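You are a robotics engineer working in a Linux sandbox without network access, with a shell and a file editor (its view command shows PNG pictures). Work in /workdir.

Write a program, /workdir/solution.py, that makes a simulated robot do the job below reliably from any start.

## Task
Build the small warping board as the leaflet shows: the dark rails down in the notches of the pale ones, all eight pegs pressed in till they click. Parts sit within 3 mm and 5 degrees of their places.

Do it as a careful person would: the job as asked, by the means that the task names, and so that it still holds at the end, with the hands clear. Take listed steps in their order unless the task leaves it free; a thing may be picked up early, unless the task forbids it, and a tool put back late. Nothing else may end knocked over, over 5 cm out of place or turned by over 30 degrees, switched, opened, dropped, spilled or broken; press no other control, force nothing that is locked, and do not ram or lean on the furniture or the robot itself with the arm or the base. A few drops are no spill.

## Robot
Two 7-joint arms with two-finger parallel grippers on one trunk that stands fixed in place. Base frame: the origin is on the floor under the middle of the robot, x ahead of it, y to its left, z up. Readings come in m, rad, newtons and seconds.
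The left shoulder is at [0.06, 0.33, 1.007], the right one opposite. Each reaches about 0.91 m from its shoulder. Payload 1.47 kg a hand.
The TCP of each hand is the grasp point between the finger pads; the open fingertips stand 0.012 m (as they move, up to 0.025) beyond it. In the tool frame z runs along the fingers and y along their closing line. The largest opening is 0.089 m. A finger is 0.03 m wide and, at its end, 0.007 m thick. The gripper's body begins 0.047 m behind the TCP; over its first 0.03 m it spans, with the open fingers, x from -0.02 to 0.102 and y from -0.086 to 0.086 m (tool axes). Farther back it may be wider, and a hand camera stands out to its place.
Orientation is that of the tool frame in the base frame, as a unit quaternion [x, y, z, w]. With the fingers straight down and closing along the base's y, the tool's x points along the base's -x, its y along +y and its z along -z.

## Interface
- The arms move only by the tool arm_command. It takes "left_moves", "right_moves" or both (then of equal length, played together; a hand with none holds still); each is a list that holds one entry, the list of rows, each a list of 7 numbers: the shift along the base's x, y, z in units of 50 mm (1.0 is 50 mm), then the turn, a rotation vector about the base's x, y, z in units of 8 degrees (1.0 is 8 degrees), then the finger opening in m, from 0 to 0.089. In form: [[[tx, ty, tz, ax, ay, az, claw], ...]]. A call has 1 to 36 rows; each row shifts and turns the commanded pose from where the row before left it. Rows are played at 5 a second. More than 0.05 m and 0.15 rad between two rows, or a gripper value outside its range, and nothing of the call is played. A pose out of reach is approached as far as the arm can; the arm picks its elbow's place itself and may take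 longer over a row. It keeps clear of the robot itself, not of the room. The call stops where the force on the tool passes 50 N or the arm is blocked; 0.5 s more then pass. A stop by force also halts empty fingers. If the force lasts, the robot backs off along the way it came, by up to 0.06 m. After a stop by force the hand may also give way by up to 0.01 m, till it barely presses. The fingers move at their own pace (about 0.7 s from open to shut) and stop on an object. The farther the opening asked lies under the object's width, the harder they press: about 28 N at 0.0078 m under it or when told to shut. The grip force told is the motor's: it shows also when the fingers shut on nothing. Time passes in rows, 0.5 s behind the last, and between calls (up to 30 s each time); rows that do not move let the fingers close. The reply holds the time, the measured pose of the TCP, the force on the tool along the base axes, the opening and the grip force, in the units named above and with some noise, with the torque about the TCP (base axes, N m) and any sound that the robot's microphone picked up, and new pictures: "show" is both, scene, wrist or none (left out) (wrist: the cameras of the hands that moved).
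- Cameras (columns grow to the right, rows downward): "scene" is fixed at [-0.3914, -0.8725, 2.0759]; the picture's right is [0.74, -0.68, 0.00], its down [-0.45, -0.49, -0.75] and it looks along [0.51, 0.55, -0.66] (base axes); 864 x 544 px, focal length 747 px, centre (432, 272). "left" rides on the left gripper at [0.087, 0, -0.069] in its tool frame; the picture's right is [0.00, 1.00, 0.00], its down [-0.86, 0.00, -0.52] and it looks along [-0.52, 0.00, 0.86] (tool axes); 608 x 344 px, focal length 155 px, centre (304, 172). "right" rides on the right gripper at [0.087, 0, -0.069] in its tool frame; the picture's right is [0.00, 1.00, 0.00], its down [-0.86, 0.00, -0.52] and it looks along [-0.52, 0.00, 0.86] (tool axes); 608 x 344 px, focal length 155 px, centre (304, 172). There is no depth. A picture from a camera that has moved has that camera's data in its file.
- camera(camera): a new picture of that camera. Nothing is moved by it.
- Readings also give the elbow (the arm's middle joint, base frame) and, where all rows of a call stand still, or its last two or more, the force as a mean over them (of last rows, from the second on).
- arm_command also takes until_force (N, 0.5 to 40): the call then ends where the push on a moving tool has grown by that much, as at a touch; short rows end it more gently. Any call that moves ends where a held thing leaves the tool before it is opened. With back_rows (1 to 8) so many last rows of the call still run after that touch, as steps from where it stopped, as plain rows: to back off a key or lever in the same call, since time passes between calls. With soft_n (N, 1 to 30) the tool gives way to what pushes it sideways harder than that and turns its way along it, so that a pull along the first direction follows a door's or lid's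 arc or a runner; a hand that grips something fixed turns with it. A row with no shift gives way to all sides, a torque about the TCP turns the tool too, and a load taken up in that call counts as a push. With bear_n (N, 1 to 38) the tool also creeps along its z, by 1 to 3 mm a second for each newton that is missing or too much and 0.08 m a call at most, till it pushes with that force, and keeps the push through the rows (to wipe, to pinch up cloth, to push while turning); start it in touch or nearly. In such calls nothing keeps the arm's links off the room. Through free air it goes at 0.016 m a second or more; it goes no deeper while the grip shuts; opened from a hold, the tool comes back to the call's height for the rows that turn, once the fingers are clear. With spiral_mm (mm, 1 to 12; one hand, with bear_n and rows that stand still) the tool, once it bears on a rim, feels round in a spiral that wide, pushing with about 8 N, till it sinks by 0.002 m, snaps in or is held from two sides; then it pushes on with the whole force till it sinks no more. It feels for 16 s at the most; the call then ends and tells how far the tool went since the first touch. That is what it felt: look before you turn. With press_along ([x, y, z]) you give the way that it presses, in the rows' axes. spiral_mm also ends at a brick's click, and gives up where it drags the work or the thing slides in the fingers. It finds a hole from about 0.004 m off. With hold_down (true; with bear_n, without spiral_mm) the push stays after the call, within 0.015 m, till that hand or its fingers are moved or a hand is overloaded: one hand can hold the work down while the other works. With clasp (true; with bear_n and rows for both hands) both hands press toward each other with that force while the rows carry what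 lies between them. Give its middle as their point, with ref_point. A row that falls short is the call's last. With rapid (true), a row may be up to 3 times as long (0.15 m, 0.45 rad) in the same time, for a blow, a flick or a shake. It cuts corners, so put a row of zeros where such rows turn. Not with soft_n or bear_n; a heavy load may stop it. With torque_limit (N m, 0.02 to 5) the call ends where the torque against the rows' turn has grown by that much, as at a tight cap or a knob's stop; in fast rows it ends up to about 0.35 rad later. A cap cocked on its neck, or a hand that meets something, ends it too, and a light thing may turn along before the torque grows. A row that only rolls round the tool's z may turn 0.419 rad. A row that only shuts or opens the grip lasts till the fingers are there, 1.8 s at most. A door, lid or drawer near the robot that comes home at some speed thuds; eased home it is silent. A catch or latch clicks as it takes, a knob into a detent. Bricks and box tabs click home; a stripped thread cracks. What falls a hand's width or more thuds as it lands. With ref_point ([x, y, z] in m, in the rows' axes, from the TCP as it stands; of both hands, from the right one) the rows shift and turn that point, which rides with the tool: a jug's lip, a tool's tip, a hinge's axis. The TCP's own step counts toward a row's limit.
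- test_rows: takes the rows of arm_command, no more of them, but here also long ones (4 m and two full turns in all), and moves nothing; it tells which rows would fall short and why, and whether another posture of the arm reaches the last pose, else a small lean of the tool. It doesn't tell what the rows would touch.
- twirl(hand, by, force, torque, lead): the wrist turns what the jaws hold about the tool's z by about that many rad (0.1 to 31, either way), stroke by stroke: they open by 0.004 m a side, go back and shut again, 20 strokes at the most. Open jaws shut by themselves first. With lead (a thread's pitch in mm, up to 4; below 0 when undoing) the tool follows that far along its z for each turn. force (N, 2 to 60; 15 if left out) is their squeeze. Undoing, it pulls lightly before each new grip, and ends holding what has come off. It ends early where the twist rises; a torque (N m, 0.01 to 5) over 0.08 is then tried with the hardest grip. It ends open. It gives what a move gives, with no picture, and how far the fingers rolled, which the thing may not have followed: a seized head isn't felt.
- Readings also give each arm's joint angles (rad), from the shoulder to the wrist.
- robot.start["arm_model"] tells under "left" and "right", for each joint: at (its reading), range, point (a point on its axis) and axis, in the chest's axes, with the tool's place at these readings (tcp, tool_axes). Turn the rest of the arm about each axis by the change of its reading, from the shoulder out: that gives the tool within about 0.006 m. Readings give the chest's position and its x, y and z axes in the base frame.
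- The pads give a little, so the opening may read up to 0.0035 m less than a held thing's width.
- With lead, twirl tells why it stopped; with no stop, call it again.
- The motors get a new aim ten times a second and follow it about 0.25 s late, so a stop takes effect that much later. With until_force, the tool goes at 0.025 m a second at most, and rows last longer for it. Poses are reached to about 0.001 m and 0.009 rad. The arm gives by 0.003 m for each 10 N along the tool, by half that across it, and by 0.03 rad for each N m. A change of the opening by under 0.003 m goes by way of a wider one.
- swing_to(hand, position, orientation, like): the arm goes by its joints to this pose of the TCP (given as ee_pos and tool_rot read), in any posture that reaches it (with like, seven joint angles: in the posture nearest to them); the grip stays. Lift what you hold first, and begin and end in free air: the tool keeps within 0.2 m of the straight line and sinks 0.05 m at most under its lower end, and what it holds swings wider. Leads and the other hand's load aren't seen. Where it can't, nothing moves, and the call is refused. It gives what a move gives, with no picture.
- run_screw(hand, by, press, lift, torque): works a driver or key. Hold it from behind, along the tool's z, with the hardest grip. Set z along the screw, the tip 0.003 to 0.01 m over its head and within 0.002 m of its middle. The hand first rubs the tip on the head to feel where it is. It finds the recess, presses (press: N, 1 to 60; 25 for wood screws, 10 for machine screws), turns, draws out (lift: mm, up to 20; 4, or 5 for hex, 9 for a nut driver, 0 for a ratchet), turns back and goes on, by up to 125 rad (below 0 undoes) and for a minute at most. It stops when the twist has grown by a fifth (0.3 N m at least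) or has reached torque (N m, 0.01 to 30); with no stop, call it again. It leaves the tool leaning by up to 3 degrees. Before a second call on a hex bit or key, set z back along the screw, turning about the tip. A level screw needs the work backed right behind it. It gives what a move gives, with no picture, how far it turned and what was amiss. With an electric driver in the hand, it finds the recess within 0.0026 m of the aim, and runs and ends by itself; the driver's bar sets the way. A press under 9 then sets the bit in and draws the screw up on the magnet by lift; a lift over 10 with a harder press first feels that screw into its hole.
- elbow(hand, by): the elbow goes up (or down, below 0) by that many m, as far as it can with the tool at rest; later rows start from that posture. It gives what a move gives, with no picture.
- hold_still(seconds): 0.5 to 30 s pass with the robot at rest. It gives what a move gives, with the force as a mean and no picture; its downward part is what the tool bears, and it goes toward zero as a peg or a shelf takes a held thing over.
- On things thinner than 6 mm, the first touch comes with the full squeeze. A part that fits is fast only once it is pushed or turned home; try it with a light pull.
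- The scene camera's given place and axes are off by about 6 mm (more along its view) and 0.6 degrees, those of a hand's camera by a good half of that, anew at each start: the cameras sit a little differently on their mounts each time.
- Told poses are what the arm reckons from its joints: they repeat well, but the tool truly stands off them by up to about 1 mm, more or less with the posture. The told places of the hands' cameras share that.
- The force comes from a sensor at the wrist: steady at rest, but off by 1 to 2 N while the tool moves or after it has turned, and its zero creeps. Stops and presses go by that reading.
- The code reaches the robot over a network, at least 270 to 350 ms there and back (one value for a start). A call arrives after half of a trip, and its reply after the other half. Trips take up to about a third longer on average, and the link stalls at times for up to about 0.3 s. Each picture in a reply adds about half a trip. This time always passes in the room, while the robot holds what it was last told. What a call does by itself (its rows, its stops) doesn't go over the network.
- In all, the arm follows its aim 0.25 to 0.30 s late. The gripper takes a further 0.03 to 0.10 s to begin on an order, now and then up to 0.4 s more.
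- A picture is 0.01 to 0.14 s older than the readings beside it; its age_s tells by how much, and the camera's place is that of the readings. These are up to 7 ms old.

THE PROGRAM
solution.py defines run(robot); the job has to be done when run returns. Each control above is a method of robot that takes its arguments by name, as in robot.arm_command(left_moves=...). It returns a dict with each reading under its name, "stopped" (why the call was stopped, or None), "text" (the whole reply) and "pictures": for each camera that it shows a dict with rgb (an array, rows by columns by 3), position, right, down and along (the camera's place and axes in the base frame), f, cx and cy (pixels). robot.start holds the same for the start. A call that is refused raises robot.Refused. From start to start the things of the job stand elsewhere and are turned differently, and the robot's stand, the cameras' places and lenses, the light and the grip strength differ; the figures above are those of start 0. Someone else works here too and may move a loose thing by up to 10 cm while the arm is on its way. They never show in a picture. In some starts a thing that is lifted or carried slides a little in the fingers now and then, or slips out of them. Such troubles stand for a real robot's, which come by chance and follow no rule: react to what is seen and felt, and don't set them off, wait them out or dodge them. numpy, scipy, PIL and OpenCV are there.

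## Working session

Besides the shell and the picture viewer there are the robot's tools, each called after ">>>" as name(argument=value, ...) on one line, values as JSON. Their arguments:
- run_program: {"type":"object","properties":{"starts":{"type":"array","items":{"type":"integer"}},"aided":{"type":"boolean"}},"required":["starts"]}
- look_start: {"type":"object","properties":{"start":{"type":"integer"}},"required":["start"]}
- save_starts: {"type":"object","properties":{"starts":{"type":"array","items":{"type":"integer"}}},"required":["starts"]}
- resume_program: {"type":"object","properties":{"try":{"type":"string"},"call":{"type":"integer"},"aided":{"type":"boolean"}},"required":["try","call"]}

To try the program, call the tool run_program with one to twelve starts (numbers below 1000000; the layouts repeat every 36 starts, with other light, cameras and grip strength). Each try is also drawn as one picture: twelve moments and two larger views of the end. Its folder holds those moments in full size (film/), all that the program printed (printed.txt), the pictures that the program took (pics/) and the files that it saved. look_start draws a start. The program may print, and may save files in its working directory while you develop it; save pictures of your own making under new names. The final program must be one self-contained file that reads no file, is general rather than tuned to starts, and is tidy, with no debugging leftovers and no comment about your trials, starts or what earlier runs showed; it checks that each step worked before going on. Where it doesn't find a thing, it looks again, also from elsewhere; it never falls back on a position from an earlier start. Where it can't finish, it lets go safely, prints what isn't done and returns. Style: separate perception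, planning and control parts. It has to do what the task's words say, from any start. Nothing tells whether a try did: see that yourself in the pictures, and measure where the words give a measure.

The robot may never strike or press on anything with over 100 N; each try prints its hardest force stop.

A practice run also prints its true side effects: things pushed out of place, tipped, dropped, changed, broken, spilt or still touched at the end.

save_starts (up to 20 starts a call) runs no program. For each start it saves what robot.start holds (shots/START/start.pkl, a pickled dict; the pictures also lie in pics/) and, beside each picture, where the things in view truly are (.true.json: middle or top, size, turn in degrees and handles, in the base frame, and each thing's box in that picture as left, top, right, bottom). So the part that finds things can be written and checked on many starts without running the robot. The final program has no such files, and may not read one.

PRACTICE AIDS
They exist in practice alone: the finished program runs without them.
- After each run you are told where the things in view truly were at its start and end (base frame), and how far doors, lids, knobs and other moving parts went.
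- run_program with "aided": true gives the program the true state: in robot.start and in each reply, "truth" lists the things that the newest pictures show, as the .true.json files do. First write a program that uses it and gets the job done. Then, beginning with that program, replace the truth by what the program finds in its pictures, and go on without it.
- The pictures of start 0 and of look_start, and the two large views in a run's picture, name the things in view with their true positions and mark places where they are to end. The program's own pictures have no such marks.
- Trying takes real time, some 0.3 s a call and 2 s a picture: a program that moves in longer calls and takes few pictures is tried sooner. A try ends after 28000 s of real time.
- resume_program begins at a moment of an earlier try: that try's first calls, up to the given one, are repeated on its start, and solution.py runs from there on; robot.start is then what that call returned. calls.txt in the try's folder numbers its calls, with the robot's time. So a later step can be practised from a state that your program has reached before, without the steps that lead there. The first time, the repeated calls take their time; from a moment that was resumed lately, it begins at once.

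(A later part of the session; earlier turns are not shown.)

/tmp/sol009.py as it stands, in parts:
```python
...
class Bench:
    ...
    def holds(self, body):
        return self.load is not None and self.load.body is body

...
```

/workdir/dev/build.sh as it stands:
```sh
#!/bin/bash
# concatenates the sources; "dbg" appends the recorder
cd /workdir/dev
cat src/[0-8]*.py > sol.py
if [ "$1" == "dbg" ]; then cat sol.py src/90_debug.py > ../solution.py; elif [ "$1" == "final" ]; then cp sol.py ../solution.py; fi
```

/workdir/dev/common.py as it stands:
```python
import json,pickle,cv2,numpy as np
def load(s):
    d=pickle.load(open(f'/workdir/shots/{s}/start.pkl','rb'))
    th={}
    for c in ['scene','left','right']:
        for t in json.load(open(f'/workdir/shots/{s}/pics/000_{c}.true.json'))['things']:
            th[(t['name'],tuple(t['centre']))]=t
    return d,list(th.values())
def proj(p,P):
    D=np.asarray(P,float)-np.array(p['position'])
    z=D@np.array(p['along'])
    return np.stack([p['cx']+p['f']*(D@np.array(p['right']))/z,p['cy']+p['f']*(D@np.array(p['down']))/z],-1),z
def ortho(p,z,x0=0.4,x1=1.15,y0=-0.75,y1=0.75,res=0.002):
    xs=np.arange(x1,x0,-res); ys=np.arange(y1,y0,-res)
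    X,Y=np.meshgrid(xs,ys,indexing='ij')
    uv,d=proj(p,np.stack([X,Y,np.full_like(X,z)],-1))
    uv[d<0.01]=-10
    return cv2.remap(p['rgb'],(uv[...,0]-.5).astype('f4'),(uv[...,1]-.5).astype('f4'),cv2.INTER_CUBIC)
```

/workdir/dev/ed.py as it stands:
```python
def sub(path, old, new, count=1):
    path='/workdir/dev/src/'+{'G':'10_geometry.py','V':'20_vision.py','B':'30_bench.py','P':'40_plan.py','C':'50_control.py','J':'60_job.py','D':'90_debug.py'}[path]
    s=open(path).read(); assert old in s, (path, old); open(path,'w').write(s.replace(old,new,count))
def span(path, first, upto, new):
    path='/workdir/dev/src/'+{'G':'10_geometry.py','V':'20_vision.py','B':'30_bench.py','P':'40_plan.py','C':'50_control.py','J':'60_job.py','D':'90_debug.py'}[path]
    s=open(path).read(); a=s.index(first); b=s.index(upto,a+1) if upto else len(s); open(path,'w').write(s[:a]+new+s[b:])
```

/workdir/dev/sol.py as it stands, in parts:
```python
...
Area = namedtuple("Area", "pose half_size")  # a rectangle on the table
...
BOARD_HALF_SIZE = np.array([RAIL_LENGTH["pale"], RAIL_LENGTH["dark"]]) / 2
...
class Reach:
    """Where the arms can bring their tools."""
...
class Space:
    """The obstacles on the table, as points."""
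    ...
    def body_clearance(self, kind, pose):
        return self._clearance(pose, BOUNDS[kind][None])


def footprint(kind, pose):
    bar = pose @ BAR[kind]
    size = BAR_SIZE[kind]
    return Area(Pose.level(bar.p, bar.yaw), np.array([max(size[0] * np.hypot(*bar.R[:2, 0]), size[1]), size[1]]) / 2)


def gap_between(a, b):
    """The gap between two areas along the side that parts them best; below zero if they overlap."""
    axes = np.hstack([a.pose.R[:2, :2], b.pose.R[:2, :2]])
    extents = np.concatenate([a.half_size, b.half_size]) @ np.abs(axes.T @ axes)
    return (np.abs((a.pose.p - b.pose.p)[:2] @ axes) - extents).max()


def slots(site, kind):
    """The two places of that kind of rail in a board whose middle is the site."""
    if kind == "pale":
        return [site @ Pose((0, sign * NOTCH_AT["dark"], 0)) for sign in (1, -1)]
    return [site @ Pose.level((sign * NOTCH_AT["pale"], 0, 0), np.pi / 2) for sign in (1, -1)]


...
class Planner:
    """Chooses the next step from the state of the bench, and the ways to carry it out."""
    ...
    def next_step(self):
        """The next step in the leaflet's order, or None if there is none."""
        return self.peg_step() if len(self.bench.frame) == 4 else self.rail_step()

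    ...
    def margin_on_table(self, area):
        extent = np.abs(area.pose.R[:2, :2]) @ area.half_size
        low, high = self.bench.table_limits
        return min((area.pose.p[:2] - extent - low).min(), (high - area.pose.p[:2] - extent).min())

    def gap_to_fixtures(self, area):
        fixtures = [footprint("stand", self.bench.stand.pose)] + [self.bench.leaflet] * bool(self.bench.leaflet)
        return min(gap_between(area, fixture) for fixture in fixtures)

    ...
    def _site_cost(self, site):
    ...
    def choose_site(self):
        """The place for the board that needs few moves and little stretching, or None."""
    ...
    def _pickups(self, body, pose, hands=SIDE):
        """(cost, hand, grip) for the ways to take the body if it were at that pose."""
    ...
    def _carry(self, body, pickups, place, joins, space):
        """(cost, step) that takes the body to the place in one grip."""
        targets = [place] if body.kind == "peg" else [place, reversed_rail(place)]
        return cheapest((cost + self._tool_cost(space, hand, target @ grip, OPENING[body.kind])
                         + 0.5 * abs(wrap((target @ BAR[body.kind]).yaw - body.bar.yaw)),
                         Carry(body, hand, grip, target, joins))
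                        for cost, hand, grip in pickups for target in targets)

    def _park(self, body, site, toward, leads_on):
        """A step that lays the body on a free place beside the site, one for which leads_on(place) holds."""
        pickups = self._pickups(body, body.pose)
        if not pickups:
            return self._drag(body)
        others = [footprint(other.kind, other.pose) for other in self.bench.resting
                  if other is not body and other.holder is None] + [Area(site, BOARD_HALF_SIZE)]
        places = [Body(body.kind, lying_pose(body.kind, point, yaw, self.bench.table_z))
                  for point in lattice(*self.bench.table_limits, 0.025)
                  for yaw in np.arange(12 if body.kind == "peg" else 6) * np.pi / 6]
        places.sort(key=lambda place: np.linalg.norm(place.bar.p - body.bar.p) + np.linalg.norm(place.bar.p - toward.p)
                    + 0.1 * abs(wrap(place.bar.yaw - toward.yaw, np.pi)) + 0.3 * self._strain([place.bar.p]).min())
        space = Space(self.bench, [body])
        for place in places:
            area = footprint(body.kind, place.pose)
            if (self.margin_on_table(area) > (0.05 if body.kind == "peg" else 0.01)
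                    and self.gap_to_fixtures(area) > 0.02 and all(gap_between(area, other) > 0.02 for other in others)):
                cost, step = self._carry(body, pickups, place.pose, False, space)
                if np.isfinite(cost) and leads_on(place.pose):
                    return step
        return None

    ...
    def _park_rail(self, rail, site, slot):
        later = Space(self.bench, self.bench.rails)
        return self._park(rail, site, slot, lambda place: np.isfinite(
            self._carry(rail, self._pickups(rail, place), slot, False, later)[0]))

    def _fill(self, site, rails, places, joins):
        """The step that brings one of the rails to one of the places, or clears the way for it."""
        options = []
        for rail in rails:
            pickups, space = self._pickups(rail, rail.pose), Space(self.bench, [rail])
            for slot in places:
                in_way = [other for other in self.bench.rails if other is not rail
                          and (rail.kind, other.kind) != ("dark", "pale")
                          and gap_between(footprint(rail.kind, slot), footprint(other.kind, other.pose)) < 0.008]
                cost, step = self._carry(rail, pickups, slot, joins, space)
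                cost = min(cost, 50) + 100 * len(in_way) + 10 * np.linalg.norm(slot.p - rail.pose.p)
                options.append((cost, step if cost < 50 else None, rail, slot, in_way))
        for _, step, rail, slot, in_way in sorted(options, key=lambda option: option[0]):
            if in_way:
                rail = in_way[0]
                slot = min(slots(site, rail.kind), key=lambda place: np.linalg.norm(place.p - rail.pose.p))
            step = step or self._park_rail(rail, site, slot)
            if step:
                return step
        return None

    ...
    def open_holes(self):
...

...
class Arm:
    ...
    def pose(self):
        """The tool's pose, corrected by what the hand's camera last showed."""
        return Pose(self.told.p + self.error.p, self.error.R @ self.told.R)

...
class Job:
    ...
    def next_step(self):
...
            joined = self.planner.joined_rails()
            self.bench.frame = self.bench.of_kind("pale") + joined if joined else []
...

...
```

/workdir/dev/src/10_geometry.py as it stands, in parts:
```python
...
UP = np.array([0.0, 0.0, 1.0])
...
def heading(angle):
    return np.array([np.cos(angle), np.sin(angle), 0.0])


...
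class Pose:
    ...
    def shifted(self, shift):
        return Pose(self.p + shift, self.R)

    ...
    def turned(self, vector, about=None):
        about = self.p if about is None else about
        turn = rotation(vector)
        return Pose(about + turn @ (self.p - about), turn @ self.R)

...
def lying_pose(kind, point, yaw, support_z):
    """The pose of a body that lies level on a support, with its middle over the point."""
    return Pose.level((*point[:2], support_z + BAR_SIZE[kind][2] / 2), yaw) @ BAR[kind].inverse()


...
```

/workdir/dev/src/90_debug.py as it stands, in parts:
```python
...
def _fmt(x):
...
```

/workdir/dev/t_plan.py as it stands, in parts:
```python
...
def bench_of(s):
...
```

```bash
            places = [slot for slot in self.crossings() if not any(self.sits_in(rail, slot, 0.003) for rail in joined)]
        joins = rails != pales
        top = max(self.bench.rails, key=lambda rail: rail.pose.p[2])
        if top.pose.p[2] < self.bench.rail_z + 0.003:
            return self._fill(site, rails, places, joins)
        if top in rails:
            return self._fill(site, [top], places, joins)
        return self._park_rail(top, site, slots(site, top.kind)[0])

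''')
sub('P','''    def crossings(self):''','''    def board(self):
        """The middle of the two pale rails."""
        first, second = self.bench.of_kind("pale")
        return Pose.level((first.pose.p + second.pose.p) / 2, first.pose.yaw)

    def crossings(self):''')
sub('P','''        sockets = self.bench.stand.pose([(x, y, 0) for x, y in STAND_SOCKETS])
''','''        sockets = [socket.seat for socket in self.bench.sockets]
''')
span('P','    def open_holes(',None,'''    def open_holes(self):
        """The holes without a fastened peg; those at the corners come first."""
        return [hole for hole in self.bench.holes if self.bench.peg_in(hole) not in self.bench.fastened]

    def seated_tool(self, hand, tool, in_hand, hole, space):
        """(cost, tool) for the best pose of a tool whose peg is home in the hole."""
        return self.best_yaw(space, hand, upright_tool(tool, in_hand, hole.seat), hole.seat)

    def vantage(self, hand, goal):
        """A pose near the goal from which the held peg shows against the table inside the frame."""
        board, above, space = self.board(), goal.raised(TENON_LENGTH + 0.02), Space(self.bench)
        shoulder = (above @ self.bench.load.pose)(TENON_LENGTH * UP)
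        sight = shoulder - above(CAMERA_MOUNT)
        backdrop = shoulder + sight * (board.p[2] - shoulder[2]) / min(sight[2], -0.1)
        for limits in np.array([(0.06, 0.02, 1), (0.03, 0.0, 1), (0.075, 0.035, 1)]):
            tool = above.shifted(board(np.clip(board.local(backdrop), -limits, limits)) - backdrop)
            if (np.isfinite(self._tool_cost(space, hand, tool, OPENING["peg"]))
                    and space.body_clearance("peg", tool @ self.bench.load.pose) > 0.01):
                return tool
        return above

    def _insert(self, peg, pose, holes, hands=SIDE):
        """(cost, step) that takes the peg, if it were at that pose, to one of the holes in one grip."""
        space = Space(self.bench, [peg])
        return cheapest((cost + self.seated_tool(hand, pose @ grip, grip.inverse(), hole, space)[0],
                         Insert(peg, hand, grip, hole))
                        for cost, hand, grip in self._pickups(peg, pose, hands) if grip.R[2, 2] < -np.cos(48 * DEG)
                        for hole in holes)

    def _stray_peg_step(self, peg, due):
        """A step for a peg that stands loose in a hole of the board, or lies about."""
        holes = [hole for hole in due if self.bench.peg_in(hole) is (peg if peg.holder else None)]
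        cost, step = self._insert(peg, peg.pose, holes)
        if np.isfinite(cost):
            return step
        if peg.holder:
            return None
        holes += [socket for socket in self.bench.sockets if not self.bench.peg_in(socket)]
        cost, step = self._insert(peg, peg.pose, holes)
        if np.isfinite(cost):
            return step
        return self._park(peg, self.board(), Pose(self.board().p),
                          lambda place: np.isfinite(self._insert(peg, place, holes)[0]))

    def peg_step(self):
        """The next peg and its hole, such that the pegs left can still reach the holes left."""
        holes = self.open_holes()
        due = [hole for hole in holes if hole.holder.kind == holes[0].holder.kind]
        pegs = self.bench.with_pegs(self.bench.stand)[1:]
        for peg in self.bench.pegs:
            if peg not in pegs + self.bench.fastened + self.bench.lost and (step := self._stray_peg_step(peg, due)):
                return step
        if not pegs:
            return None
        seats = [hole.seat for hole in holes]
        strain = np.maximum(self._strain([peg.pose.p for peg in pegs])[:, :, None], self._strain(seats)[:, None])
        options = []
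        for (h, hand), (i, peg), (j, hole) in itertools.product(enumerate(SIDE), enumerate(pegs), enumerate(holes)):
            if hole in due and not self.bench.peg_in(hole):
                rest = np.delete(np.delete(strain.min(0), i, 0), j, 1)
                cost = (strain[h, i, j] + rest[linear_sum_assignment(rest)].sum()
                        + 8 * np.linalg.norm(peg.pose.p - self.board().p) + 2 * self.reach.radius(hand, peg.pose.p)
                        - 3 * np.linalg.norm(hole.seat - self.bench.stand.pose.p))
                options.append((cost, hand, peg, hole))
        best = (np.inf, None)
        for cost, hand, peg, hole in sorted(options, key=lambda option: option[0]):
            if cost + 2 > best[0]:
                break
            handling, step = self._insert(peg, peg.pose, [hole], [hand])
            best = cheapest([best, (cost + handling, step)])
        return best[1]


''')
EOF
cat > src/50_control.py <<'EOF'
# =============================================================================
# Control: moving one arm
# =============================================================================

FAST, STEADY, SLOW = 0.04, 0.025, 0.005  # metres per row
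MAX_ROWS, ROW_SHIFT, ROW_TURN = 36, 0.05, 8 * DEG


class Setback(Exception):
    """A step did not go as planned; the job has to take stock before it goes on."""


class Arm:
    """Moves one hand to poses and keeps its newest readings."""

    def __init__(self, robot, hand):
        self.robot, self.hand = robot, hand
        self.reply = robot.start
        self.error = Pose()
        self.opening = WIDEST_OPENING
        self.held_width = None
        self.clicked = False  # whether a click was heard since the fingers last shut
        self._aim = self.told

    @property
    def told(self):
        turn = Rotation.from_quat(self.reply[f"{self.hand}_tool_rot"])
        return Pose(self.reply[f"{self.hand}_ee_pos"], turn.as_matrix())

    @property
    def pose(self):
        """The tool's pose, corrected by what the hand's camera last showed."""
        return Pose(self.told.p + self.error.p, self.error.R @ self.told.R)

    @property
    def gap(self):
        return self.reply[f"{self.hand}_finger_gap"]

    @property
    def joints(self):
        return self.reply[f"{self.hand}_joint angles"]

    def correct(self, told, seen):
        self.error = Pose(seen.p - told.p, seen.R @ told.R.T)

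    def _call(self, control, **arguments):
        try:
            self.reply = getattr(self.robot, control)(**arguments)
        except self.robot.Refused as refusal:
            self._aim = self.told
            raise Setback(f"the robot refused a move: {refusal}") from refusal
        self.clicked |= any(word in str(self.reply.get("heard")) for word in ("snap", "click"))
        if self.reply["stopped"] or control != "arm_command" or "bear_n" in arguments:
            self._aim = self.told
        if self.held_width and (self.gap < self.held_width - 0.005 or "left the tool" in str(self.reply["stopped"])):
            self.held_width = None
            raise Setback(f"a part slipped out of the {self.hand} hand")

    def _rest(self, count):
        return [[0.0] * 6 + [self.opening]] * count

    def _rows_to(self, goal, pace):
        goal = Pose(goal.p - self.error.p, self.error.R.T @ goal.R)
        shift, turn = goal.p - self._aim.p, rotation_vector(goal.R @ self._aim.R.T)
        count = int(max(np.linalg.norm(shift) / pace, np.linalg.norm(turn) / min(0.14, 5 * pace))) + 1
        self._aim = goal
        row = np.concatenate([shift / ROW_SHIFT, turn / ROW_TURN]) / count
        return [row.tolist() + [self.opening]] * count

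    def _play(self, rows, show="none", **options):
        """Plays rows, and tells why they were stopped, if they were."""
        for first in range(0, len(rows), MAX_ROWS):
            self._call("arm_command", **{f"{self.hand}_moves": [rows[first:first + MAX_ROWS]]}, **options,
                       show=show if first + MAX_ROWS >= len(rows) else "none")
            if self.reply["stopped"]:
                break
        return self.reply["stopped"]

    def move(self, *goals, pace=FAST, look=False):
        """Goes through free air along the goals, pausing at each corner."""
        for way in (goals, goals[-1:]):
            rows = [row for goal in way for row in self._rows_to(goal, pace) + self._rest(1)]
            stopped = self._play(rows + self._rest(2 * look), "wrist" if look else "none")
            if stopped:
                raise Setback(f"the {self.hand} arm was {stopped}")
            miss = self._aim.inverse() @ self.told
            if np.linalg.norm(miss.p) < 0.0025 and np.linalg.norm(rotation_vector(miss.R)) < 0.02:
                self._aim = self._aim.toward(self.told, 0.3)
                return
            self._aim = self.told
        raise Setback(f"the {self.hand} arm does not reach its goal")

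    def swing(self, goal, posture):
        """Goes to a goal high in the air by the joints, in the posture nearest to the given one."""
        self._call("swing_to", hand=self.hand, position=goal.p.tolist(),
                   orientation=Rotation.from_matrix(goal.R).as_quat().tolist(), like=list(posture))

    def raise_elbow(self):
        """Brings the elbow back over the arm if it has wandered out sideways, toward the room."""
        if abs(self.joints[2]) > 0.3:
            self._call("elbow", hand=self.hand, by=0.2)

    def settle(self, goal, points, tolerance, tries=5):
        """Comes down on the goal afresh until the points (tool frame) are that near their places."""
        for attempt in range(tries):
            miss = (self.pose(points) - goal(points))[:, :2]
            if np.linalg.norm(miss, axis=1).max() < tolerance * (1 + attempt / tries):
                return
            self.move(goal.shifted(0.002 * UP + 0.0007 * heading(2.4 * attempt)), goal)

    def feel(self, goal, force):
        """Goes toward the goal, and tells whether it met that much force on the way."""
        return bool(self._play(self._rows_to(goal, SLOW) + self._rest(1), until_force=force))

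    def push(self, *goals, pace=SLOW):
        """Aims at goals beyond a contact, so that the arm's spring presses."""
        self._play([row for goal in goals for row in self._rows_to(goal, pace)] + self._rest(2))

    def press(self, force, **options):
        """Bears straight down with that force for a moment."""
        self._play(self._rest(8), bear_n=force, press_along=[0, 0, -1], **options)

    def set_opening(self, opening):
        if opening != self.opening:
            self.opening, self.held_width = opening, None
            self._play(self._rest(1))

    def grip(self, width):
        """Shuts the fingers, and tells whether they hold something that wide."""
        self.set_opening(0.0)
        self.clicked = False
        self.held_width = width if abs(self.gap - width) < 0.004 else None
        return bool(self.held_width)

    def picture(self):
        if self.hand not in self.reply.get("pictures", {}):
            self._play(self._rest(2), show="wrist")
        return self.reply["pictures"].pop(self.hand)


EOF
cat > src/60_job.py <<'EOF'
# =============================================================================
# The job
# =============================================================================

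LOOK_DOWN = 31 * DEG  # the lean at which a hand's camera looks straight down
ELBOW_UP_POSTURE = (0, -0.6, 0, 2.5, 0, 1.0, 0)
MAX_STEPS = 70


class Job:
    """Looks, plans one step, carries it out and checks it, until the board is built."""

    def __init__(self, robot):
        self.arms = {hand: Arm(robot, hand) for hand in SIDE}
        self.bench = Bench()
        self.reach = Reach(robot.start)
        self.planner = Planner(self.bench, self.reach)
        self.doubted = set()

    # ---- moving about -------------------------------------------------------

    def station(self, hand):
        """Where a hand overlooks the table."""
        return tool_pose(self.reach.shoulder[hand] + (0.43, -0.03 * SIDE[hand], 0.04), 0, LOOK_DOWN)

    def rest_pose(self, hand):
        """Where a hand is out of the other's way."""
        return tool_pose(self.reach.shoulder[hand] + (0.28, 0.03 * SIDE[hand], 0), 0)

    def unfold(self, arm):
        """Brings a hand in from its side, and turns its camera outward the way its wrist allows."""
        station = self.station(arm.hand)
        height = max(arm.pose.p[2], station.p[2])
        inward = Pose((arm.pose.p[0] * 0.7 + station.p[0] * 0.3, station.p[1], height), arm.pose.R)
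        arm.raise_elbow()
        half_turn = -np.sign(arm.joints[6]) * np.pi / 2
        arm.move(inward, Pose(station.p, arm.pose.R).turned(half_turn * UP), station)

    def go(self, arm, goal, look=False):
        """Takes a hand to a pose in free air."""
        if not arm.held_width:
            arm.raise_elbow()
        way = self.planner.route(arm.hand, arm.pose, goal, arm.gap)
        arm.move(*way, pace=STEADY if arm.held_width else FAST, look=look)

    def withdraw(self, arm, goal):
        """Takes an empty hand to a pose high up near the robot."""
        if np.linalg.norm(arm.pose.p - goal.p) < 0.01:
            return
        try:
            self.go(arm, goal)
        except Setback:
            if arm.pose.p[2] < self.bench.table_z + 0.19:
                raise
            arm.swing(goal, ELBOW_UP_POSTURE)

    def travel(self, arm, goal):
        """Takes a hand to a pose over the table from where it is to look."""
        for other in self.arms.values():
            if other is not arm:
                self.withdraw(other, self.rest_pose(other.hand))
        self.go(arm, goal, look=True)

    # ---- looking ------------------------------------------------------------

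    def view(self, arm):
        picture = arm.picture()
        return self.bench.view(arm.hand, picture, arm.told)

    def overview(self, offset=0.0):
        for hand, arm in self.arms.items():
            self.withdraw(arm, self.station(hand).shifted(offset * np.array([1, -1.5 * SIDE[hand], 0])))
        return [self.view(arm) for arm in self.arms.values()]

    def get_acquainted(self, offset):
        """Finds everything, and calibrates the hand cameras on the rails."""
        overview = self.overview(offset)
        if not self.bench.discover(overview):
            raise Setback("not all of the parts are to be seen")
        views = list(overview)
        for hand, arm in self.arms.items():
            y = SIDE[hand] * np.clip(SIDE[hand] * self.planner.board().p[1], 0.0, 0.1)
            spot = (self.reach.shoulder[hand][0] + 0.55, y, self.bench.table_z + 0.16)
            for yaw, lean in ((80, 0), (-20, 0), (-120, 0), (-35, 35)):
                self.travel(arm, tool_pose(spot, SIDE[hand] * yaw * DEG, lean * DEG))
                views.append(self.view(arm))
        if not self.bench.calibrate(views):
            raise Setback("the pictures do not agree with each other")
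        self.bench.track(overview)
        self.bench.measure_surroundings(overview)

    def look(self, arm, *needed):
        """Brings the bench up to date with a picture in which the needed things have to show."""
        view = self.view(arm)
        seen, gone = self.bench.track([view])
        arm.correct(view.told_tool, view.tool)
        amiss = [body for body in needed if body not in seen] + [body for body in gone if body not in self.doubted]
        if amiss:
            self.doubted.update(amiss)
            raise Setback(f"a {NAMES[amiss[0].kind]} is not where it was")

    def lookouts(self, point, spread):
        """Three close views of the table around a point."""
        hand = min(SIDE, key=lambda hand: self.reach.radius(hand, point))
        outward = self.reach.outward(hand, point)
        middle = self.reach.shoulder[hand] + np.clip(self.reach.radius(hand, point) - 0.05, 0.5, 0.68) * heading(outward)
        views = []
        for turn in (60, 180, 300):
            spot = middle + spread * heading(outward + turn * DEG)
            self.travel(self.arms[hand], tool_pose((*spot[:2], self.bench.table_z + 0.15), outward, LOOK_DOWN))
            views.append(self.view(self.arms[hand]))
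        return views

    def search(self, views):
        for group in self.bench.groups(self.bench.lost):
            if self.bench.search(views, group[0]):
                self.bench.track(views)

    def take_stock(self):
        """Looks over the table, and finds again whatever has moved: first where it was, then all along."""
        views = self.overview()
        seen, gone = self.bench.track(views)
        if not self.bench.fastened and any(rail in gone for rail in self.bench.frame):
            self.bench.frame = []
        for body in self.bench.resting:
            if body in gone or body not in seen:
                self.bench.lose(body)
        if all(body.kind != "peg" or body.holder for body in self.bench.lost):
            self.search(views)
        (near, right), (_, left) = self.bench.table_limits
        points = [group[0].bar.p for group in self.bench.groups(self.bench.lost)]
        points += [np.array([near + 0.18, y, 0]) for y in np.linspace(left - 0.08, right + 0.15, 4)]
        for point in points:
            if self.bench.lost:
                views = self.lookouts(point, 0.06)
                self.bench.track(views)
                self.search(views)

    # ---- taking and letting go ----------------------------------------------

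    def grasp(self, arm, body, grip):
        """Looks at a body from close by, lowers the open fingers around it and closes them."""
        arm.set_opening(OPENING[body.kind])
        self.travel(arm, (body.pose @ grip).raised(0.045))
        self.look(arm, body)
        tool = body.pose @ grip
        arm.move(tool.at_height(arm.pose.p[2]))
        blocked = arm.feel(tool, 6) and arm.pose.p[2] > tool.p[2] + 0.003
        if blocked or not arm.grip(BAR_SIZE[body.kind][1]):
            arm.set_opening(OPENING[body.kind])
            self.rise(arm)
            body.holder = None
            self.bench.lose(body)
            raise Setback(f"the fingers did not get hold of a {NAMES[body.kind]}")
        origin = next((hole for hole in self.bench.sockets + self.bench.holes if self.bench.peg_in(hole) is body), body.pose)
        self.bench.load = Load(arm.hand, body, arm.pose.inverse() @ body.pose, origin)
        body.holder = None

    def release(self, arm):
        load, self.bench.load = self.bench.load, None
        load.body.pose = arm.pose @ load.pose
        arm.set_opening(OPENING[load.body.kind])

    def rise(self, arm):
        """Lifts the open fingers clear of what lies between them, as far as the arm can."""
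        arm.push(arm.pose.raised(0.055), pace=STEADY)

    def empty_hands(self):
        """Puts a held body back where it came from; failing that, sets it down where it is."""
        if not self.bench.load:
            return
        hand, body, _, origin = self.bench.load
        arm = self.arms[hand]
        if arm.held_width and origin:
            self.bench.load = self.bench.load._replace(origin=None)
            if isinstance(origin, Hole):
                self.enter(arm, origin)
            else:
                self.travel(arm, (origin @ self.bench.load.pose.inverse()).raised(0.04))
        if arm.held_width:
            arm.feel(arm.pose.at_height(self.bench.table_z + 0.02), 5)
        self.release(arm)
        self.bench.lose(body)
        self.rise(arm)

    # ---- the steps ----------------------------------------------------------

    def drag(self, arm, step):
        arm.set_opening(0.0)
        self.travel(arm, (step.body.pose @ step.touch).raised(0.03))
        self.look(arm, step.body)
        touch = step.body.pose @ step.touch
        arm.move(touch.raised(0.02))
        if not arm.feel(touch.raised(-0.008), 4):
            raise Setback("the fingertips found nothing to pull")
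        pressing = arm.pose.raised(-0.004)
        arm.push(pressing, pressing.shifted(step.shift))
        step.body.pose = step.body.pose.shifted(step.shift)
        self.bench.lose(step.body)
        self.rise(arm)
        self.take_stock()

    def carry(self, arm, step):
        body, target = step.body, step.target
        self.grasp(arm, body, step.grip)
        for attempt in range(3):
            goal = target @ self.bench.load.pose.inverse()
            self.travel(arm, goal.raised(0.045).shifted(-0.03 * (body.kind == "dark") * heading(tool_yaw(goal))))
            self.look(arm, body, *(self.bench.of_kind("pale") if step.joins else ()))
            if step.joins:
                target = self.planner.joint_target(body, target)
            goal = target @ self.bench.load.pose.inverse()
            if self.seat(arm, goal) if step.joins and body.kind == "dark" else self.lay(arm, goal, step.joins):
                break
        else:
            raise Setback(f"a {NAMES[body.kind]} does not go down into its place")
        self.release(arm)
        self.rise(arm)
        self.look(arm, body)

    def lay(self, arm, goal, precisely):
        """Lowers the held body onto the table; tells whether it got there."""
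        arm.move(goal.raised(0.03))
        if arm.feel(goal.raised(0.001), 5) and arm.pose.p[2] > goal.p[2] + 0.004:
            return False
        if precisely:
            arm.settle(goal.raised(0.001), joints("pale", self.bench.load.pose), 0.0004)
        return True

    def seat(self, arm, goal):
        """Lowers a dark rail into the notches; tells whether it got all the way down.

        Where it rests on their rims it is rubbed to and fro, at first so lightly
        that an end which has found its notch does not tip all the way into it.
        """
        along, across = (goal @ self.bench.load.pose).R.T[:2]
        arm.move(goal.raised(0.035), goal.raised(0.024))
        for stage in range(4):
            arm.feel(goal.raised(-0.002), 4)
            rim = arm.pose.p[2]
            if rim < goal.p[2] + 0.003:
                arm.push(goal.raised(-0.007), goal)
                return True
            for stroke, depth in ((1.5, 3.5), (2, 3.5), (2.5, 4), (3.5, 4), (4, 8), (6, 12)):
                pressing = goal.at_height(rim - depth / 1000)
                arm.push(*(pressing.shifted(stroke / 1000 * sign * way)
                           for way in (along, across) for sign in (0, 1, -1, 0)), pace=0.0012)
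                if arm.pose.p[2] < max(pressing.p[2], goal.p[2]) + 0.0015:
                    break
            else:
                return False
        return False

    def enter(self, arm, hole):
        """Brings the held peg's tenon into a hole, feeling round for it if it lands on the rim."""
        for spiral in (4, 7, 10):
            arm.push(arm.pose.raised(TENON_LENGTH + 0.012), pace=2 * SLOW)
            cost, goal = self.planner.seated_tool(arm.hand, arm.pose, self.bench.load.pose, hole, Space(self.bench))
            if not np.isfinite(cost):
                break
            in_board = hole in self.bench.holes
            self.travel(arm, self.planner.vantage(arm.hand, goal) if in_board else goal.raised(TENON_LENGTH + 0.02))
            self.look(arm, hole.holder)
            goal = upright_tool(goal, self.bench.load.pose, hole.seat)
            self.go(arm, goal.raised(TENON_LENGTH + 0.006))
            arm.feel(goal.raised(0.004), 5)
            if arm.pose.p[2] > goal.p[2] + 0.010:
                arm.press(14, spiral_mm=spiral)
            if arm.clicked or arm.pose.p[2] < goal.p[2] + 0.010:
                return
        raise Setback("a peg does not find its hole")

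    def insert(self, arm, step):
        peg, hole = step.body, step.hole
        self.grasp(arm, peg, step.grip)
        if self.bench.load.origin is not hole:
            self.enter(arm, hole)
        for force in (16, 22, 30):
            if hole in self.bench.holes and not arm.clicked:
                arm.press(force)
        self.release(arm)
        if arm.clicked:
            peg.pose, peg.holder = Pose(hole.seat), hole.holder
            self.bench.fastened.append(peg)
        else:
            self.bench.lose(peg)
        self.rise(arm)
        if not arm.clicked:
            self.take_stock()

    # ---- the whole ----------------------------------------------------------

    def next_step(self):
        if not self.bench.fastened:
            joined = self.planner.joined_rails()
            self.bench.frame = self.bench.of_kind("pale") + joined if joined else []
        return None if any(body.kind != "peg" for body in self.bench.lost) else self.planner.next_step()

    def work(self):
        """Goes on step by step; after a setback, and before it stops, it takes stock."""
        actions = {Carry: self.carry, Drag: self.drag, Insert: self.insert}
        in_doubt, idle = False, 0
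        for count in range(MAX_STEPS):
            step = None
            try:
                if self.bench.table_limits is None:
                    self.get_acquainted(0.02 * (count % 4))
                elif in_doubt:
                    self.empty_hands()
                    self.take_stock()
                step = self.next_step()
                if step:
                    actions[type(step)](self.arms[step.hand], step)
                    self.doubted.clear()
                elif in_doubt and (idle >= 2 or not self.planner.open_holes()):
                    return
                in_doubt, idle = not step, 0 if step else idle + 1
            except Setback as setback:
                print(f"Taking stock: {setback}.")
                in_doubt = True
                if step:
                    self.planner.troubles.append((step.hand, self.arms[step.hand].pose))

    def finish(self):
        """Lets go, takes the hands clear, and says how far the job got."""
        for attempt in range(3):
            with contextlib.suppress(Setback):
                self.empty_hands()
                for hand, arm in self.arms.items():
                    self.withdraw(arm, self.station(hand))
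                break
        if len(self.bench.frame) < 4:
            print("Not done: the four rails are not joined, and no peg is in.")
        elif self.planner.open_holes():
            print(f"Not done: {len(self.planner.open_holes())} of the eight pegs have not clicked in.")
        else:
            print("Done: the rails are joined, and all eight pegs have clicked.")


def run(robot):
    job = Job(robot)
    try:
        for arm in job.arms.values():
            with contextlib.suppress(Setback):
                job.unfold(arm)
        job.work()
    finally:
        job.finish()
EOF
python - <<'EOF'
from ed import *
s=open('src/00_head.py').read(); open('src/00_head.py','w').write(s.replace('import itertools','import contextlib\nimport itertools'))
sub('G','RAIL_WIDTH, RAIL_HEIGHT, NOTCH_WIDTH','NAMES = {"pale": "pale rail", "dark": "dark rail", "peg": "peg", "stand": "peg stand"}\nRAIL_WIDTH, RAIL_HEIGHT, NOTCH_WIDTH')
span('D','def _after_track','_si = Setback','''_fit = fit
def fit(*a, **k):
    _ST['ag'] = _fit(*a, **k); return _ST['ag']
def _force(a): return np.array(a.reply.get(f"{a.hand}_mean force", a.reply[f"{a.hand}_force"]))
def _terr(x):
    T = _ST['truth']; T = T.get('things', T) if isinstance(T, dict) else T
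    d = [x.bar.p - t['centre'] for t in T or [] if x.kind in t['name'] and (x.kind == 'stand') == ('stand' in t['name'])]
    return min(d, key=np.linalg.norm) * 1000 if d else None
def _after_track(b, r, old, views, *a, **k):
    held = b.load.body if b.load else None
    s = ' '.join(f"{x.kind[:2]}{'*' if x is held else ''}{int(g.share*100)}/{g.expected}" for x, g in _ST['ag'].items() if g.expected or x is held)
    _log(f"  track {_ST['dt']:.1f}s", s, 'gone', _fmt(r[1]) if r[1] else '')
    if b.load and old:
        d = old.pose.inverse() @ b.load.pose
        _log('  load moved', held.kind, d.p * 1000, 'deg', rotation_vector(d.R) / DEG, 'in tool', b.load.pose.p * 1000, 'err', _terr(held), 'seen', held in r[0])
    if not b.fastened:
        A, B = b.of_kind('pale'); j = A.pose.local(joints('pale', B.pose)); j = j[np.argsort(j[:, 0])]
        if abs(abs(j[0, 1]) - .144) < .01 and abs(j[0, 2]) < .001: _log('  pales: shear %.2f spacing %.2f %.2f' % (j[:, 0].mean() * 1000, *(np.abs(j[:, 1]) * 1000 - 144)))
_wrap(Bench, 'track', lambda b, *a, **k: b.load, _after_track)
_wrap(Bench, 'level_off', lambda b, x, t: None if b.lies_flat(x) else _log('  level_off', x.kind, (x.bar([(-BAR_SIZE[x.kind][0] / 3, 0, 0), (BAR_SIZE[x.kind][0] / 3, 0, 0)])[:, 2] - b.table_z - BAR_SIZE[x.kind][2] / 2) * 1000))
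for _c, _ns in ((Planner, 'next_step'), (Bench, 'discover calibrate')):
    for _n in _ns.split(): _wrap(_c, _n, None, lambda s, r, c, *a, _n=_n, **k: _log(_n, f"{_ST['dt']:.1f}s", _fmt(r)))
_wrap(Bench, 'search', None, lambda b, r, c, v, x: _log('search', f"{_ST['dt']:.1f}s", r, _fmt(x), 'in', x.holder and x.holder.kind, 'err', _terr(x)))
_wrap(Bench, 'measure_surroundings', None, lambda b, r, c, *a: _log('table', round(b.table_z, 4), _fmt(b.table_limits), _fmt(b.leaflet), 'err', *[_terr(x) for x in b.rails]))
_wrap(Arm, 'feel', None, lambda a, r, c, goal, *x, **k: _log('  feel', r, 'off', (a.pose.p - goal.p) * 1000, 'F', _force(a)))
_wrap(Arm, 'push', None, lambda a, r, c, *g, **k: None if k.get('pace', 0) > .006 else _log('  push off', (a.pose.p - g[-1].p) * 1000, 'z %.1f' % (a.pose.p[2] * 1000), 'F', _force(a)))
_wrap(Arm, 'press', lambda a, *x, **k: a.pose.p, lambda a, r, c, *g, **k: _log('  press', g, k, 'went', (a.pose.p - c) * 1000, 'z %.1f' % (a.pose.p[2] * 1000), 'F', _force(a)))
_wrap(Arm, 'raise_elbow', lambda a: (a.joints[2], a.reply[a.hand + '_elbow'], a.told.p), lambda a, r, c: c[0] != a.joints[2] and _log('  elbow', a.hand, c[0], c[1], '->', a.joints[2], a.reply[a.hand + '_elbow'], (a.told.p - c[2]) * 1000))
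_wrap(Arm, 'settle', lambda *a, **k: _ST['n'], lambda a, r, c, goal, pts, *x, **k: _log('  settle', _ST['n'] - c, _fmt(a.pose(pts) - goal(pts))))
_wrap(Job, 'take_stock', lambda *a, **k: _log('TAKE STOCK'))
''')
sub('D',"def _sinit(s, *a): _si(s, *a); _log('SETBACK', *a)","""def _sinit(s, *a):
    _si(s, *a); _log('SETBACK', *a); _ST['sb'] = _ST.get('sb', 0) + 1
    if _ST['sb'] == 12: raise RuntimeError('too many setbacks')""")
EOF
./build.sh dbg; python - <<'EOF'
s=open('t_plan.py').read()
a=s.index("    b.rails=[Body("); b=s.index("    # table edge")
s=s[:a]+'''    for k in('pale','dark'):
        for r,t in zip(b.of_kind(k),[t for t in th if k in t['name']]): r.pose=lying_pose(k,t['centre'],t['yaw']*DEG,.74)
    pg=[t for t in th if t['name']=='board peg']; c=np.mean([t['centre'] for t in pg],0)
    b.relocate(b.stand,Pose.level((c[0],c[1],.7525),(pg[0]['yaw']+90)*DEG))
'''+s[b:]
a=s.index("def dry(");b=s.index("if __name__")
s=s[:a]+'''def play(b,P,verbose=False,until=None):
    out=[]
    for k in range(25):
        j=P.joined_rails(); b.frame=b.of_kind('pale')+j if j else []
        if not P.open_holes() or (until and until()): break
        st=P.next_step()
        if verbose: print(S._fmt(st))
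        if st is None: out.append('NONE'); break
        x=st.body
        if isinstance(st,Drag): x.pose=x.pose.shifted(st.shift); out.append(f'DRAG{x.kind[:2]}{st.hand[0]}')
        elif isinstance(st,Carry):
            g=BAR[x.kind].inverse()@st.grip
            x.pose=st.target; out.append(f"{x.kind[:2]}{'J' if st.joins else '-'}{st.hand[0]}{np.arcsin(g.R[2,0])/DEG:.0f}/{abs(g.p[0])*1000:.0f}")
        else:
            x.pose,x.holder=Pose(st.hole.seat),st.hole.holder; out.append(f'{st.hand[0]}{np.arcsin(st.grip.R[2,0])/DEG:.0f}'+'s'*(x.holder is b.stand))
            if x.holder is not b.stand: b.fastened.append(x)
    return out
def dry(s,verbose=False):
    d,b=bench_of(s); P=Planner(b,Reach(d)); t0=time.time(); out=play(b,P,verbose); c=P.board()
    print(s,' '.join(out),f'| {c.p[0]:.3f} {c.p[1]:.2f} {wrap(c.yaw-np.pi/2,np.pi)/DEG:.0f} edge {b.table_limits[0,0]:.3f} {time.time()-t0:.0f}s',flush=True)
'''+s[b:]
open('t_plan.py','w').write(s)
EOF
python t_plan.py 0 34; python - <<'EOF'
from t_plan import *
d,b=bench_of(34); print(S._fmt(b.rails),S._fmt(b.stand),b.table_limits,S._fmt(b.leaflet))
EOF
```

```text
Carry(pale[628. 109. 750.]y-107.0 right [ 1.8  0.  19.3]y-180l15 [608. 100. 750.]y-90.0 False)
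Carry(pale[757.  18. 750.]y-77.0 left [-3.5  0.  20.5]y0l30 [752. 100. 750.]y-90.0 True)
Carry(dark[ 785. -204.  750.]y165.0 right [ 1.8  0.  19.3]y-180l15 [680. -14. 750.]y180.0 True)
Carry(dark[ 708. -325.  750.]y23.0 right [-29.7   0.   20. ]y0l42 [680. 214. 750.]y0.0 True)
Insert(peg[619.7 319.5 747. ]ax[ 0.  0. 10.] left [ 1.5 -2.1 80.4]y126l25 Hole(dark[680. -14. 750.]y180.0 -0.0720 0))
Insert(peg[679.7 318.5 747. ]ax[ 0.  0. 10.] left [ 0.9 -1.3 80.8]y126l15 Hole(dark[680. -14. 750.]y180.0 0.0720 0))
Insert(peg[620.6 369.5 747. ]ax[ 0.  0. 10.] left [ 1.  -1.2 80.8]y131l15 Hole(dark[680. 214. 750.]y0.0 0.0720 0))
Insert(peg[680.6 368.5 747. ]ax[ 0.  0. 10.] left [ 1.  -1.2 80.8]y131l15 Hole(dark[680. 214. 750.]y0.0 -0.0720 0))
Insert(peg[621.4 419.5 747. ]ax[ 0.  0. 10.] left [ 1.1 -1.1 80.8]y136l15 Hole(pale[752. 100. 750.]y-90.0 0.0380 0))
Insert(peg[681.4 418.5 747. ]ax[ 0.  0. 10.] left [ 1.1 -1.1 80.8]y135l15 Hole(pale[608. 100. 750.]y-90.0 0.0380 0))
Insert(peg[622.3 469.5 747. ]ax[ 0.  0. 10.] left [ 0.4 -1.5 80.8]y105l15 Hole(pale[752. 100. 750.]y-90.0 -0.0380 0))
Insert(peg[682.3 468.5 747. ]ax[ 0.  0. 10.] left [ 0.4 -1.5 80.8]y104l15 Hole(pale[608. 100. 750.]y-90.0 -0.0380 0))
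0 pa-r15/2 paJl30/3 daJr15/2 daJr42/30 l25 l15 l15 l15 l15 l15 l15 l15 | 0.680 0.10 0 edge 0.550 2s
Carry(pale[ 633. -113.  750.]y-70.0 left [-1.8  0.  19.3]y0l15 [ 605.5 -100.   750. ]y-90.0 False)
None
34 pa-l15/2 NONE | 0.688 -0.07 0 edge 0.548 1s
[pale[ 633. -113.  750.]y-70.0 pale[770. -45. 750.]y-83.0 dark[ 683. -331.  750.]y170.0 dark[ 687. -428.  750.]y-3.0] stand[651.7 268.8 752.5]y-74.0 [[ 0.5 -0.5]
 [ 0.9  0.4]] Area([987.5 140.  740. ]y0.0 [100. 230.])
```

```bash
cd /workdir/dev; python - <<'EOF'
from t_plan import *
d,b=bench_of(34); P=Planner(b,Reach(d)); print(S._fmt(P.choose_site()),P._site_cost(P.choose_site()))
st=P.next_step(); st.body.pose=st.target
site=P.choose_site(); print(S._fmt(site),P._site_cost(site))
r=b.rails[1]; pk=P._pickups(r,r.pose); print(len(pk))
for sl in slots(site,'pale'): print(S._fmt(sl),P._carry(r,pk,sl,True,Space(b,[r]))[0],[gap_between(footprint('pale',sl),footprint(o.kind,o.pose)).round(3) for o in b.rails])
EOF
```

```text
[ 677.5 -100.   750. ]y90.0 5.759787055644498
[ 677.5 -100.   750. ]y-90.0 4.259787055644498
1
[ 749.5 -100.   750. ]y-90.0 inf [np.float64(0.108), np.float64(-0.027), np.float64(0.07), np.float64(0.162)]
[ 605.5 -100.   750. ]y-90.0 13.76287401128365 [np.float64(-0.036), np.float64(0.116), np.float64(0.045), np.float64(0.155)]
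```

```bash
cd /workdir/dev; python - <<'EOF'
from ed import *
sub('P','''    def _park(self, body, site, toward, leads_on):
        """A step that lays the body on a free place beside the site, one for which leads_on(place) holds."""
        pickups = self._pickups(body, body.pose)
        if not pickups:
            return self._drag(body)
        others = [footprint(other.kind, other.pose) for other in self.bench.resting
                  if other is not body and other.holder is None] + [Area(site, BOARD_HALF_SIZE)]
''','''    def _park(self, body, site, toward, leads_on):
        """A step that lays the body on a free place (off the site, if given) for which leads_on(place) holds."""
        pickups = self._pickups(body, body.pose)
        if not pickups:
            return self._drag(body)
        others = [footprint(other.kind, other.pose) for other in self.bench.resting
                  if other is not body and other.holder is None] + [Area(site, BOARD_HALF_SIZE)] * bool(site)
''')
sub('P','''                    return step
        return None

    def _drag''','''                    return step
        return self._drag(body)

    def _drag''')
sub('P','''            step = step or self._park_rail(rail, site, slot)''','''            step = step or self._park_rail(rail, site if in_way else None, slot)''')
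EOF
./build.sh dbg; python t_plan.py 34 | cut -c1-150 | grep -v Insert
cat > t_fuzz.py <<'EOF'
# planner fuzz: a rail is moved by up to 10 cm at some stage, and a peg is dropped at some stage
from t_plan import *
def fuzz(seed,verbose=False):
    g=np.random.default_rng(seed); d,b=bench_of(seed%36); P=Planner(b,Reach(d)); t0=time.time()
    n=iter(range(100)); k=g.integers(0,4); out=play(b,P,verbose,lambda:next(n)>=k or len(b.frame)==4)
    st=P.next_step()
    if st and len(b.frame)<4:
        r=st.body
        for _ in range(100):
            p=r.pose.shifted(g.uniform(.03,.1)*heading(g.uniform(0,7))).turned(g.uniform(-.3,.3)*UP); a=footprint(r.kind,p)
            if P.margin_on_table(a)>-.01 and P.gap_to_fixtures(a)>0 and all(gap_between(a,footprint(o.kind,o.pose))>.002 for o in b.rails if o is not r): r.pose=p; out.append('[mv]'); break
    k=g.integers(0,8); out+=play(b,P,verbose,lambda:len(b.frame)==4 and len(b.fastened)>=k)
    st=P.next_step()
    if isinstance(st,Insert):
        r=st.body; sp=Space(b,[r])
        for _ in range(200):
            u=g.uniform(); p=lying_pose('peg',u*r.pose.p+(1-u)*st.hole.seat+g.normal(0,.05,3),g.uniform(0,7),.74)
            if P.margin_on_table(footprint('peg',p))>0 and sp.body_clearance('peg',p)>0.0002: r.pose=p; r.holder=None; out.append('[drop]'); break
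        out+=play(b,P,verbose)
    print(seed,'BAD' if P.open_holes() else 'ok',' '.join(out),f'{time.time()-t0:.0f}s',flush=True)
if __name__=='__main__':
    if len(sys.argv)==2: fuzz(int(sys.argv[1]),True)
    else:
        for s in range(int(sys.argv[1]),int(sys.argv[2])): fuzz(s)
EOF
export OMP_NUM_THREADS=1 OPENBLAS_NUM_THREADS=1; (nohup python t_fuzz.py 0 72 > /tmp/f1.txt 2>&1 &) ; (nohup python t_fuzz.py 72 144 > /tmp/f2.txt 2>&1 &); sleep 20; cat /tmp/f1.txt /tmp/f2.txt
```

```text
Carry(pale[ 633. -113.  750.]y-70.0 left [-1.8  0.  19.3]y0l15 [ 605.5 -100.   750. ]y-90.0 False)
Carry(pale[770. -45. 750.]y-83.0 left [-78.5   0.   20.5]y0l30 [722.5 -70.4 750. ]y-90.0 False)
Carry(pale[722.5 -70.4 750. ]y-90.0 right [ 1.8  0.  19.3]y-180l15 [ 749.5 -100.   750. ]y-90.0 True)
Carry(dark[ 683. -331.  750.]y170.0 right [ 0.   0.  16.3]y-180l0 [ 677.5 -214.   750. ]y180.0 True)
Carry(dark[ 687. -428.  750.]y-3.0 right [-1.8  0.  19.3]y0l15 [677.5  14.  750. ]y-0.0 True)
34 pa-l15/2 pa-l30/79 paJr15/2 daJr0/0 daJr15/2 l25 r25 l25 l15 r35 l15 l35 l15 | 0.678 -0.10 0 edge 0.548 2s
0 ok pa-r15/2 paJl30/3 daJr15/2 [mv] daJr42/30 l25 l15 l15 l15 l15 [drop] pe-r25/21 r-45 l15 l15 4s
1 ok paJl15/2 [mv] daJr0/0 daJr15/2 l15 r15 l15 l15 [drop] pe-r25/2 r-38 l15 l35 l25 6s
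2 ok pa-r0/0 paJl15/2 daJr15/2 [mv] daJr30/28 l15 l25 [drop] pe-l0/5 l-38 l15 l15 l15 l15 l15 6s
3 ok paJl0/0 daJr0/0 DRAGdar [mv] daJr15/2 [drop] r-45 r25 l15 l15 l15 l35 l15 l15 4s
72 ok pa-r15/2 paJl30/3 daJr15/2 [mv] daJr42/30 l25 l15 l15 l15 l15 l15 [drop] l-45s l15 l15 3s
73 ok paJl15/2 daJr0/0 daJr15/2 l15 r15 l15 [drop] l-38 l15 l35 l25 l15 2s
74 BAD [mv] pa-r0/0 paJl15/2 daJr15/2 daJr30/28 l15 l25 l15 l15 l15 l15 l15 [drop] DRAGpel DRAGpel DRAGpel DRAGpel DRAGpel DRAGpel DRAGpel DRAGpel DRAGpel DRAGpel DRAGpel DRAGpel DRAGpel DRAGpel DRAGpel DRAGpel DRAGpel DRAGpel DRAGpel DRAGpel DRAGpel DRAGpel DRAGpel DRAGpel DRAGpel 9s
75 ok paJl0/0 daJr0/0 [mv] DRAGdar daJr15/2 l25 [drop] DRAGper l-45 r35 l15 l15 l35 l15 l15 4s
```

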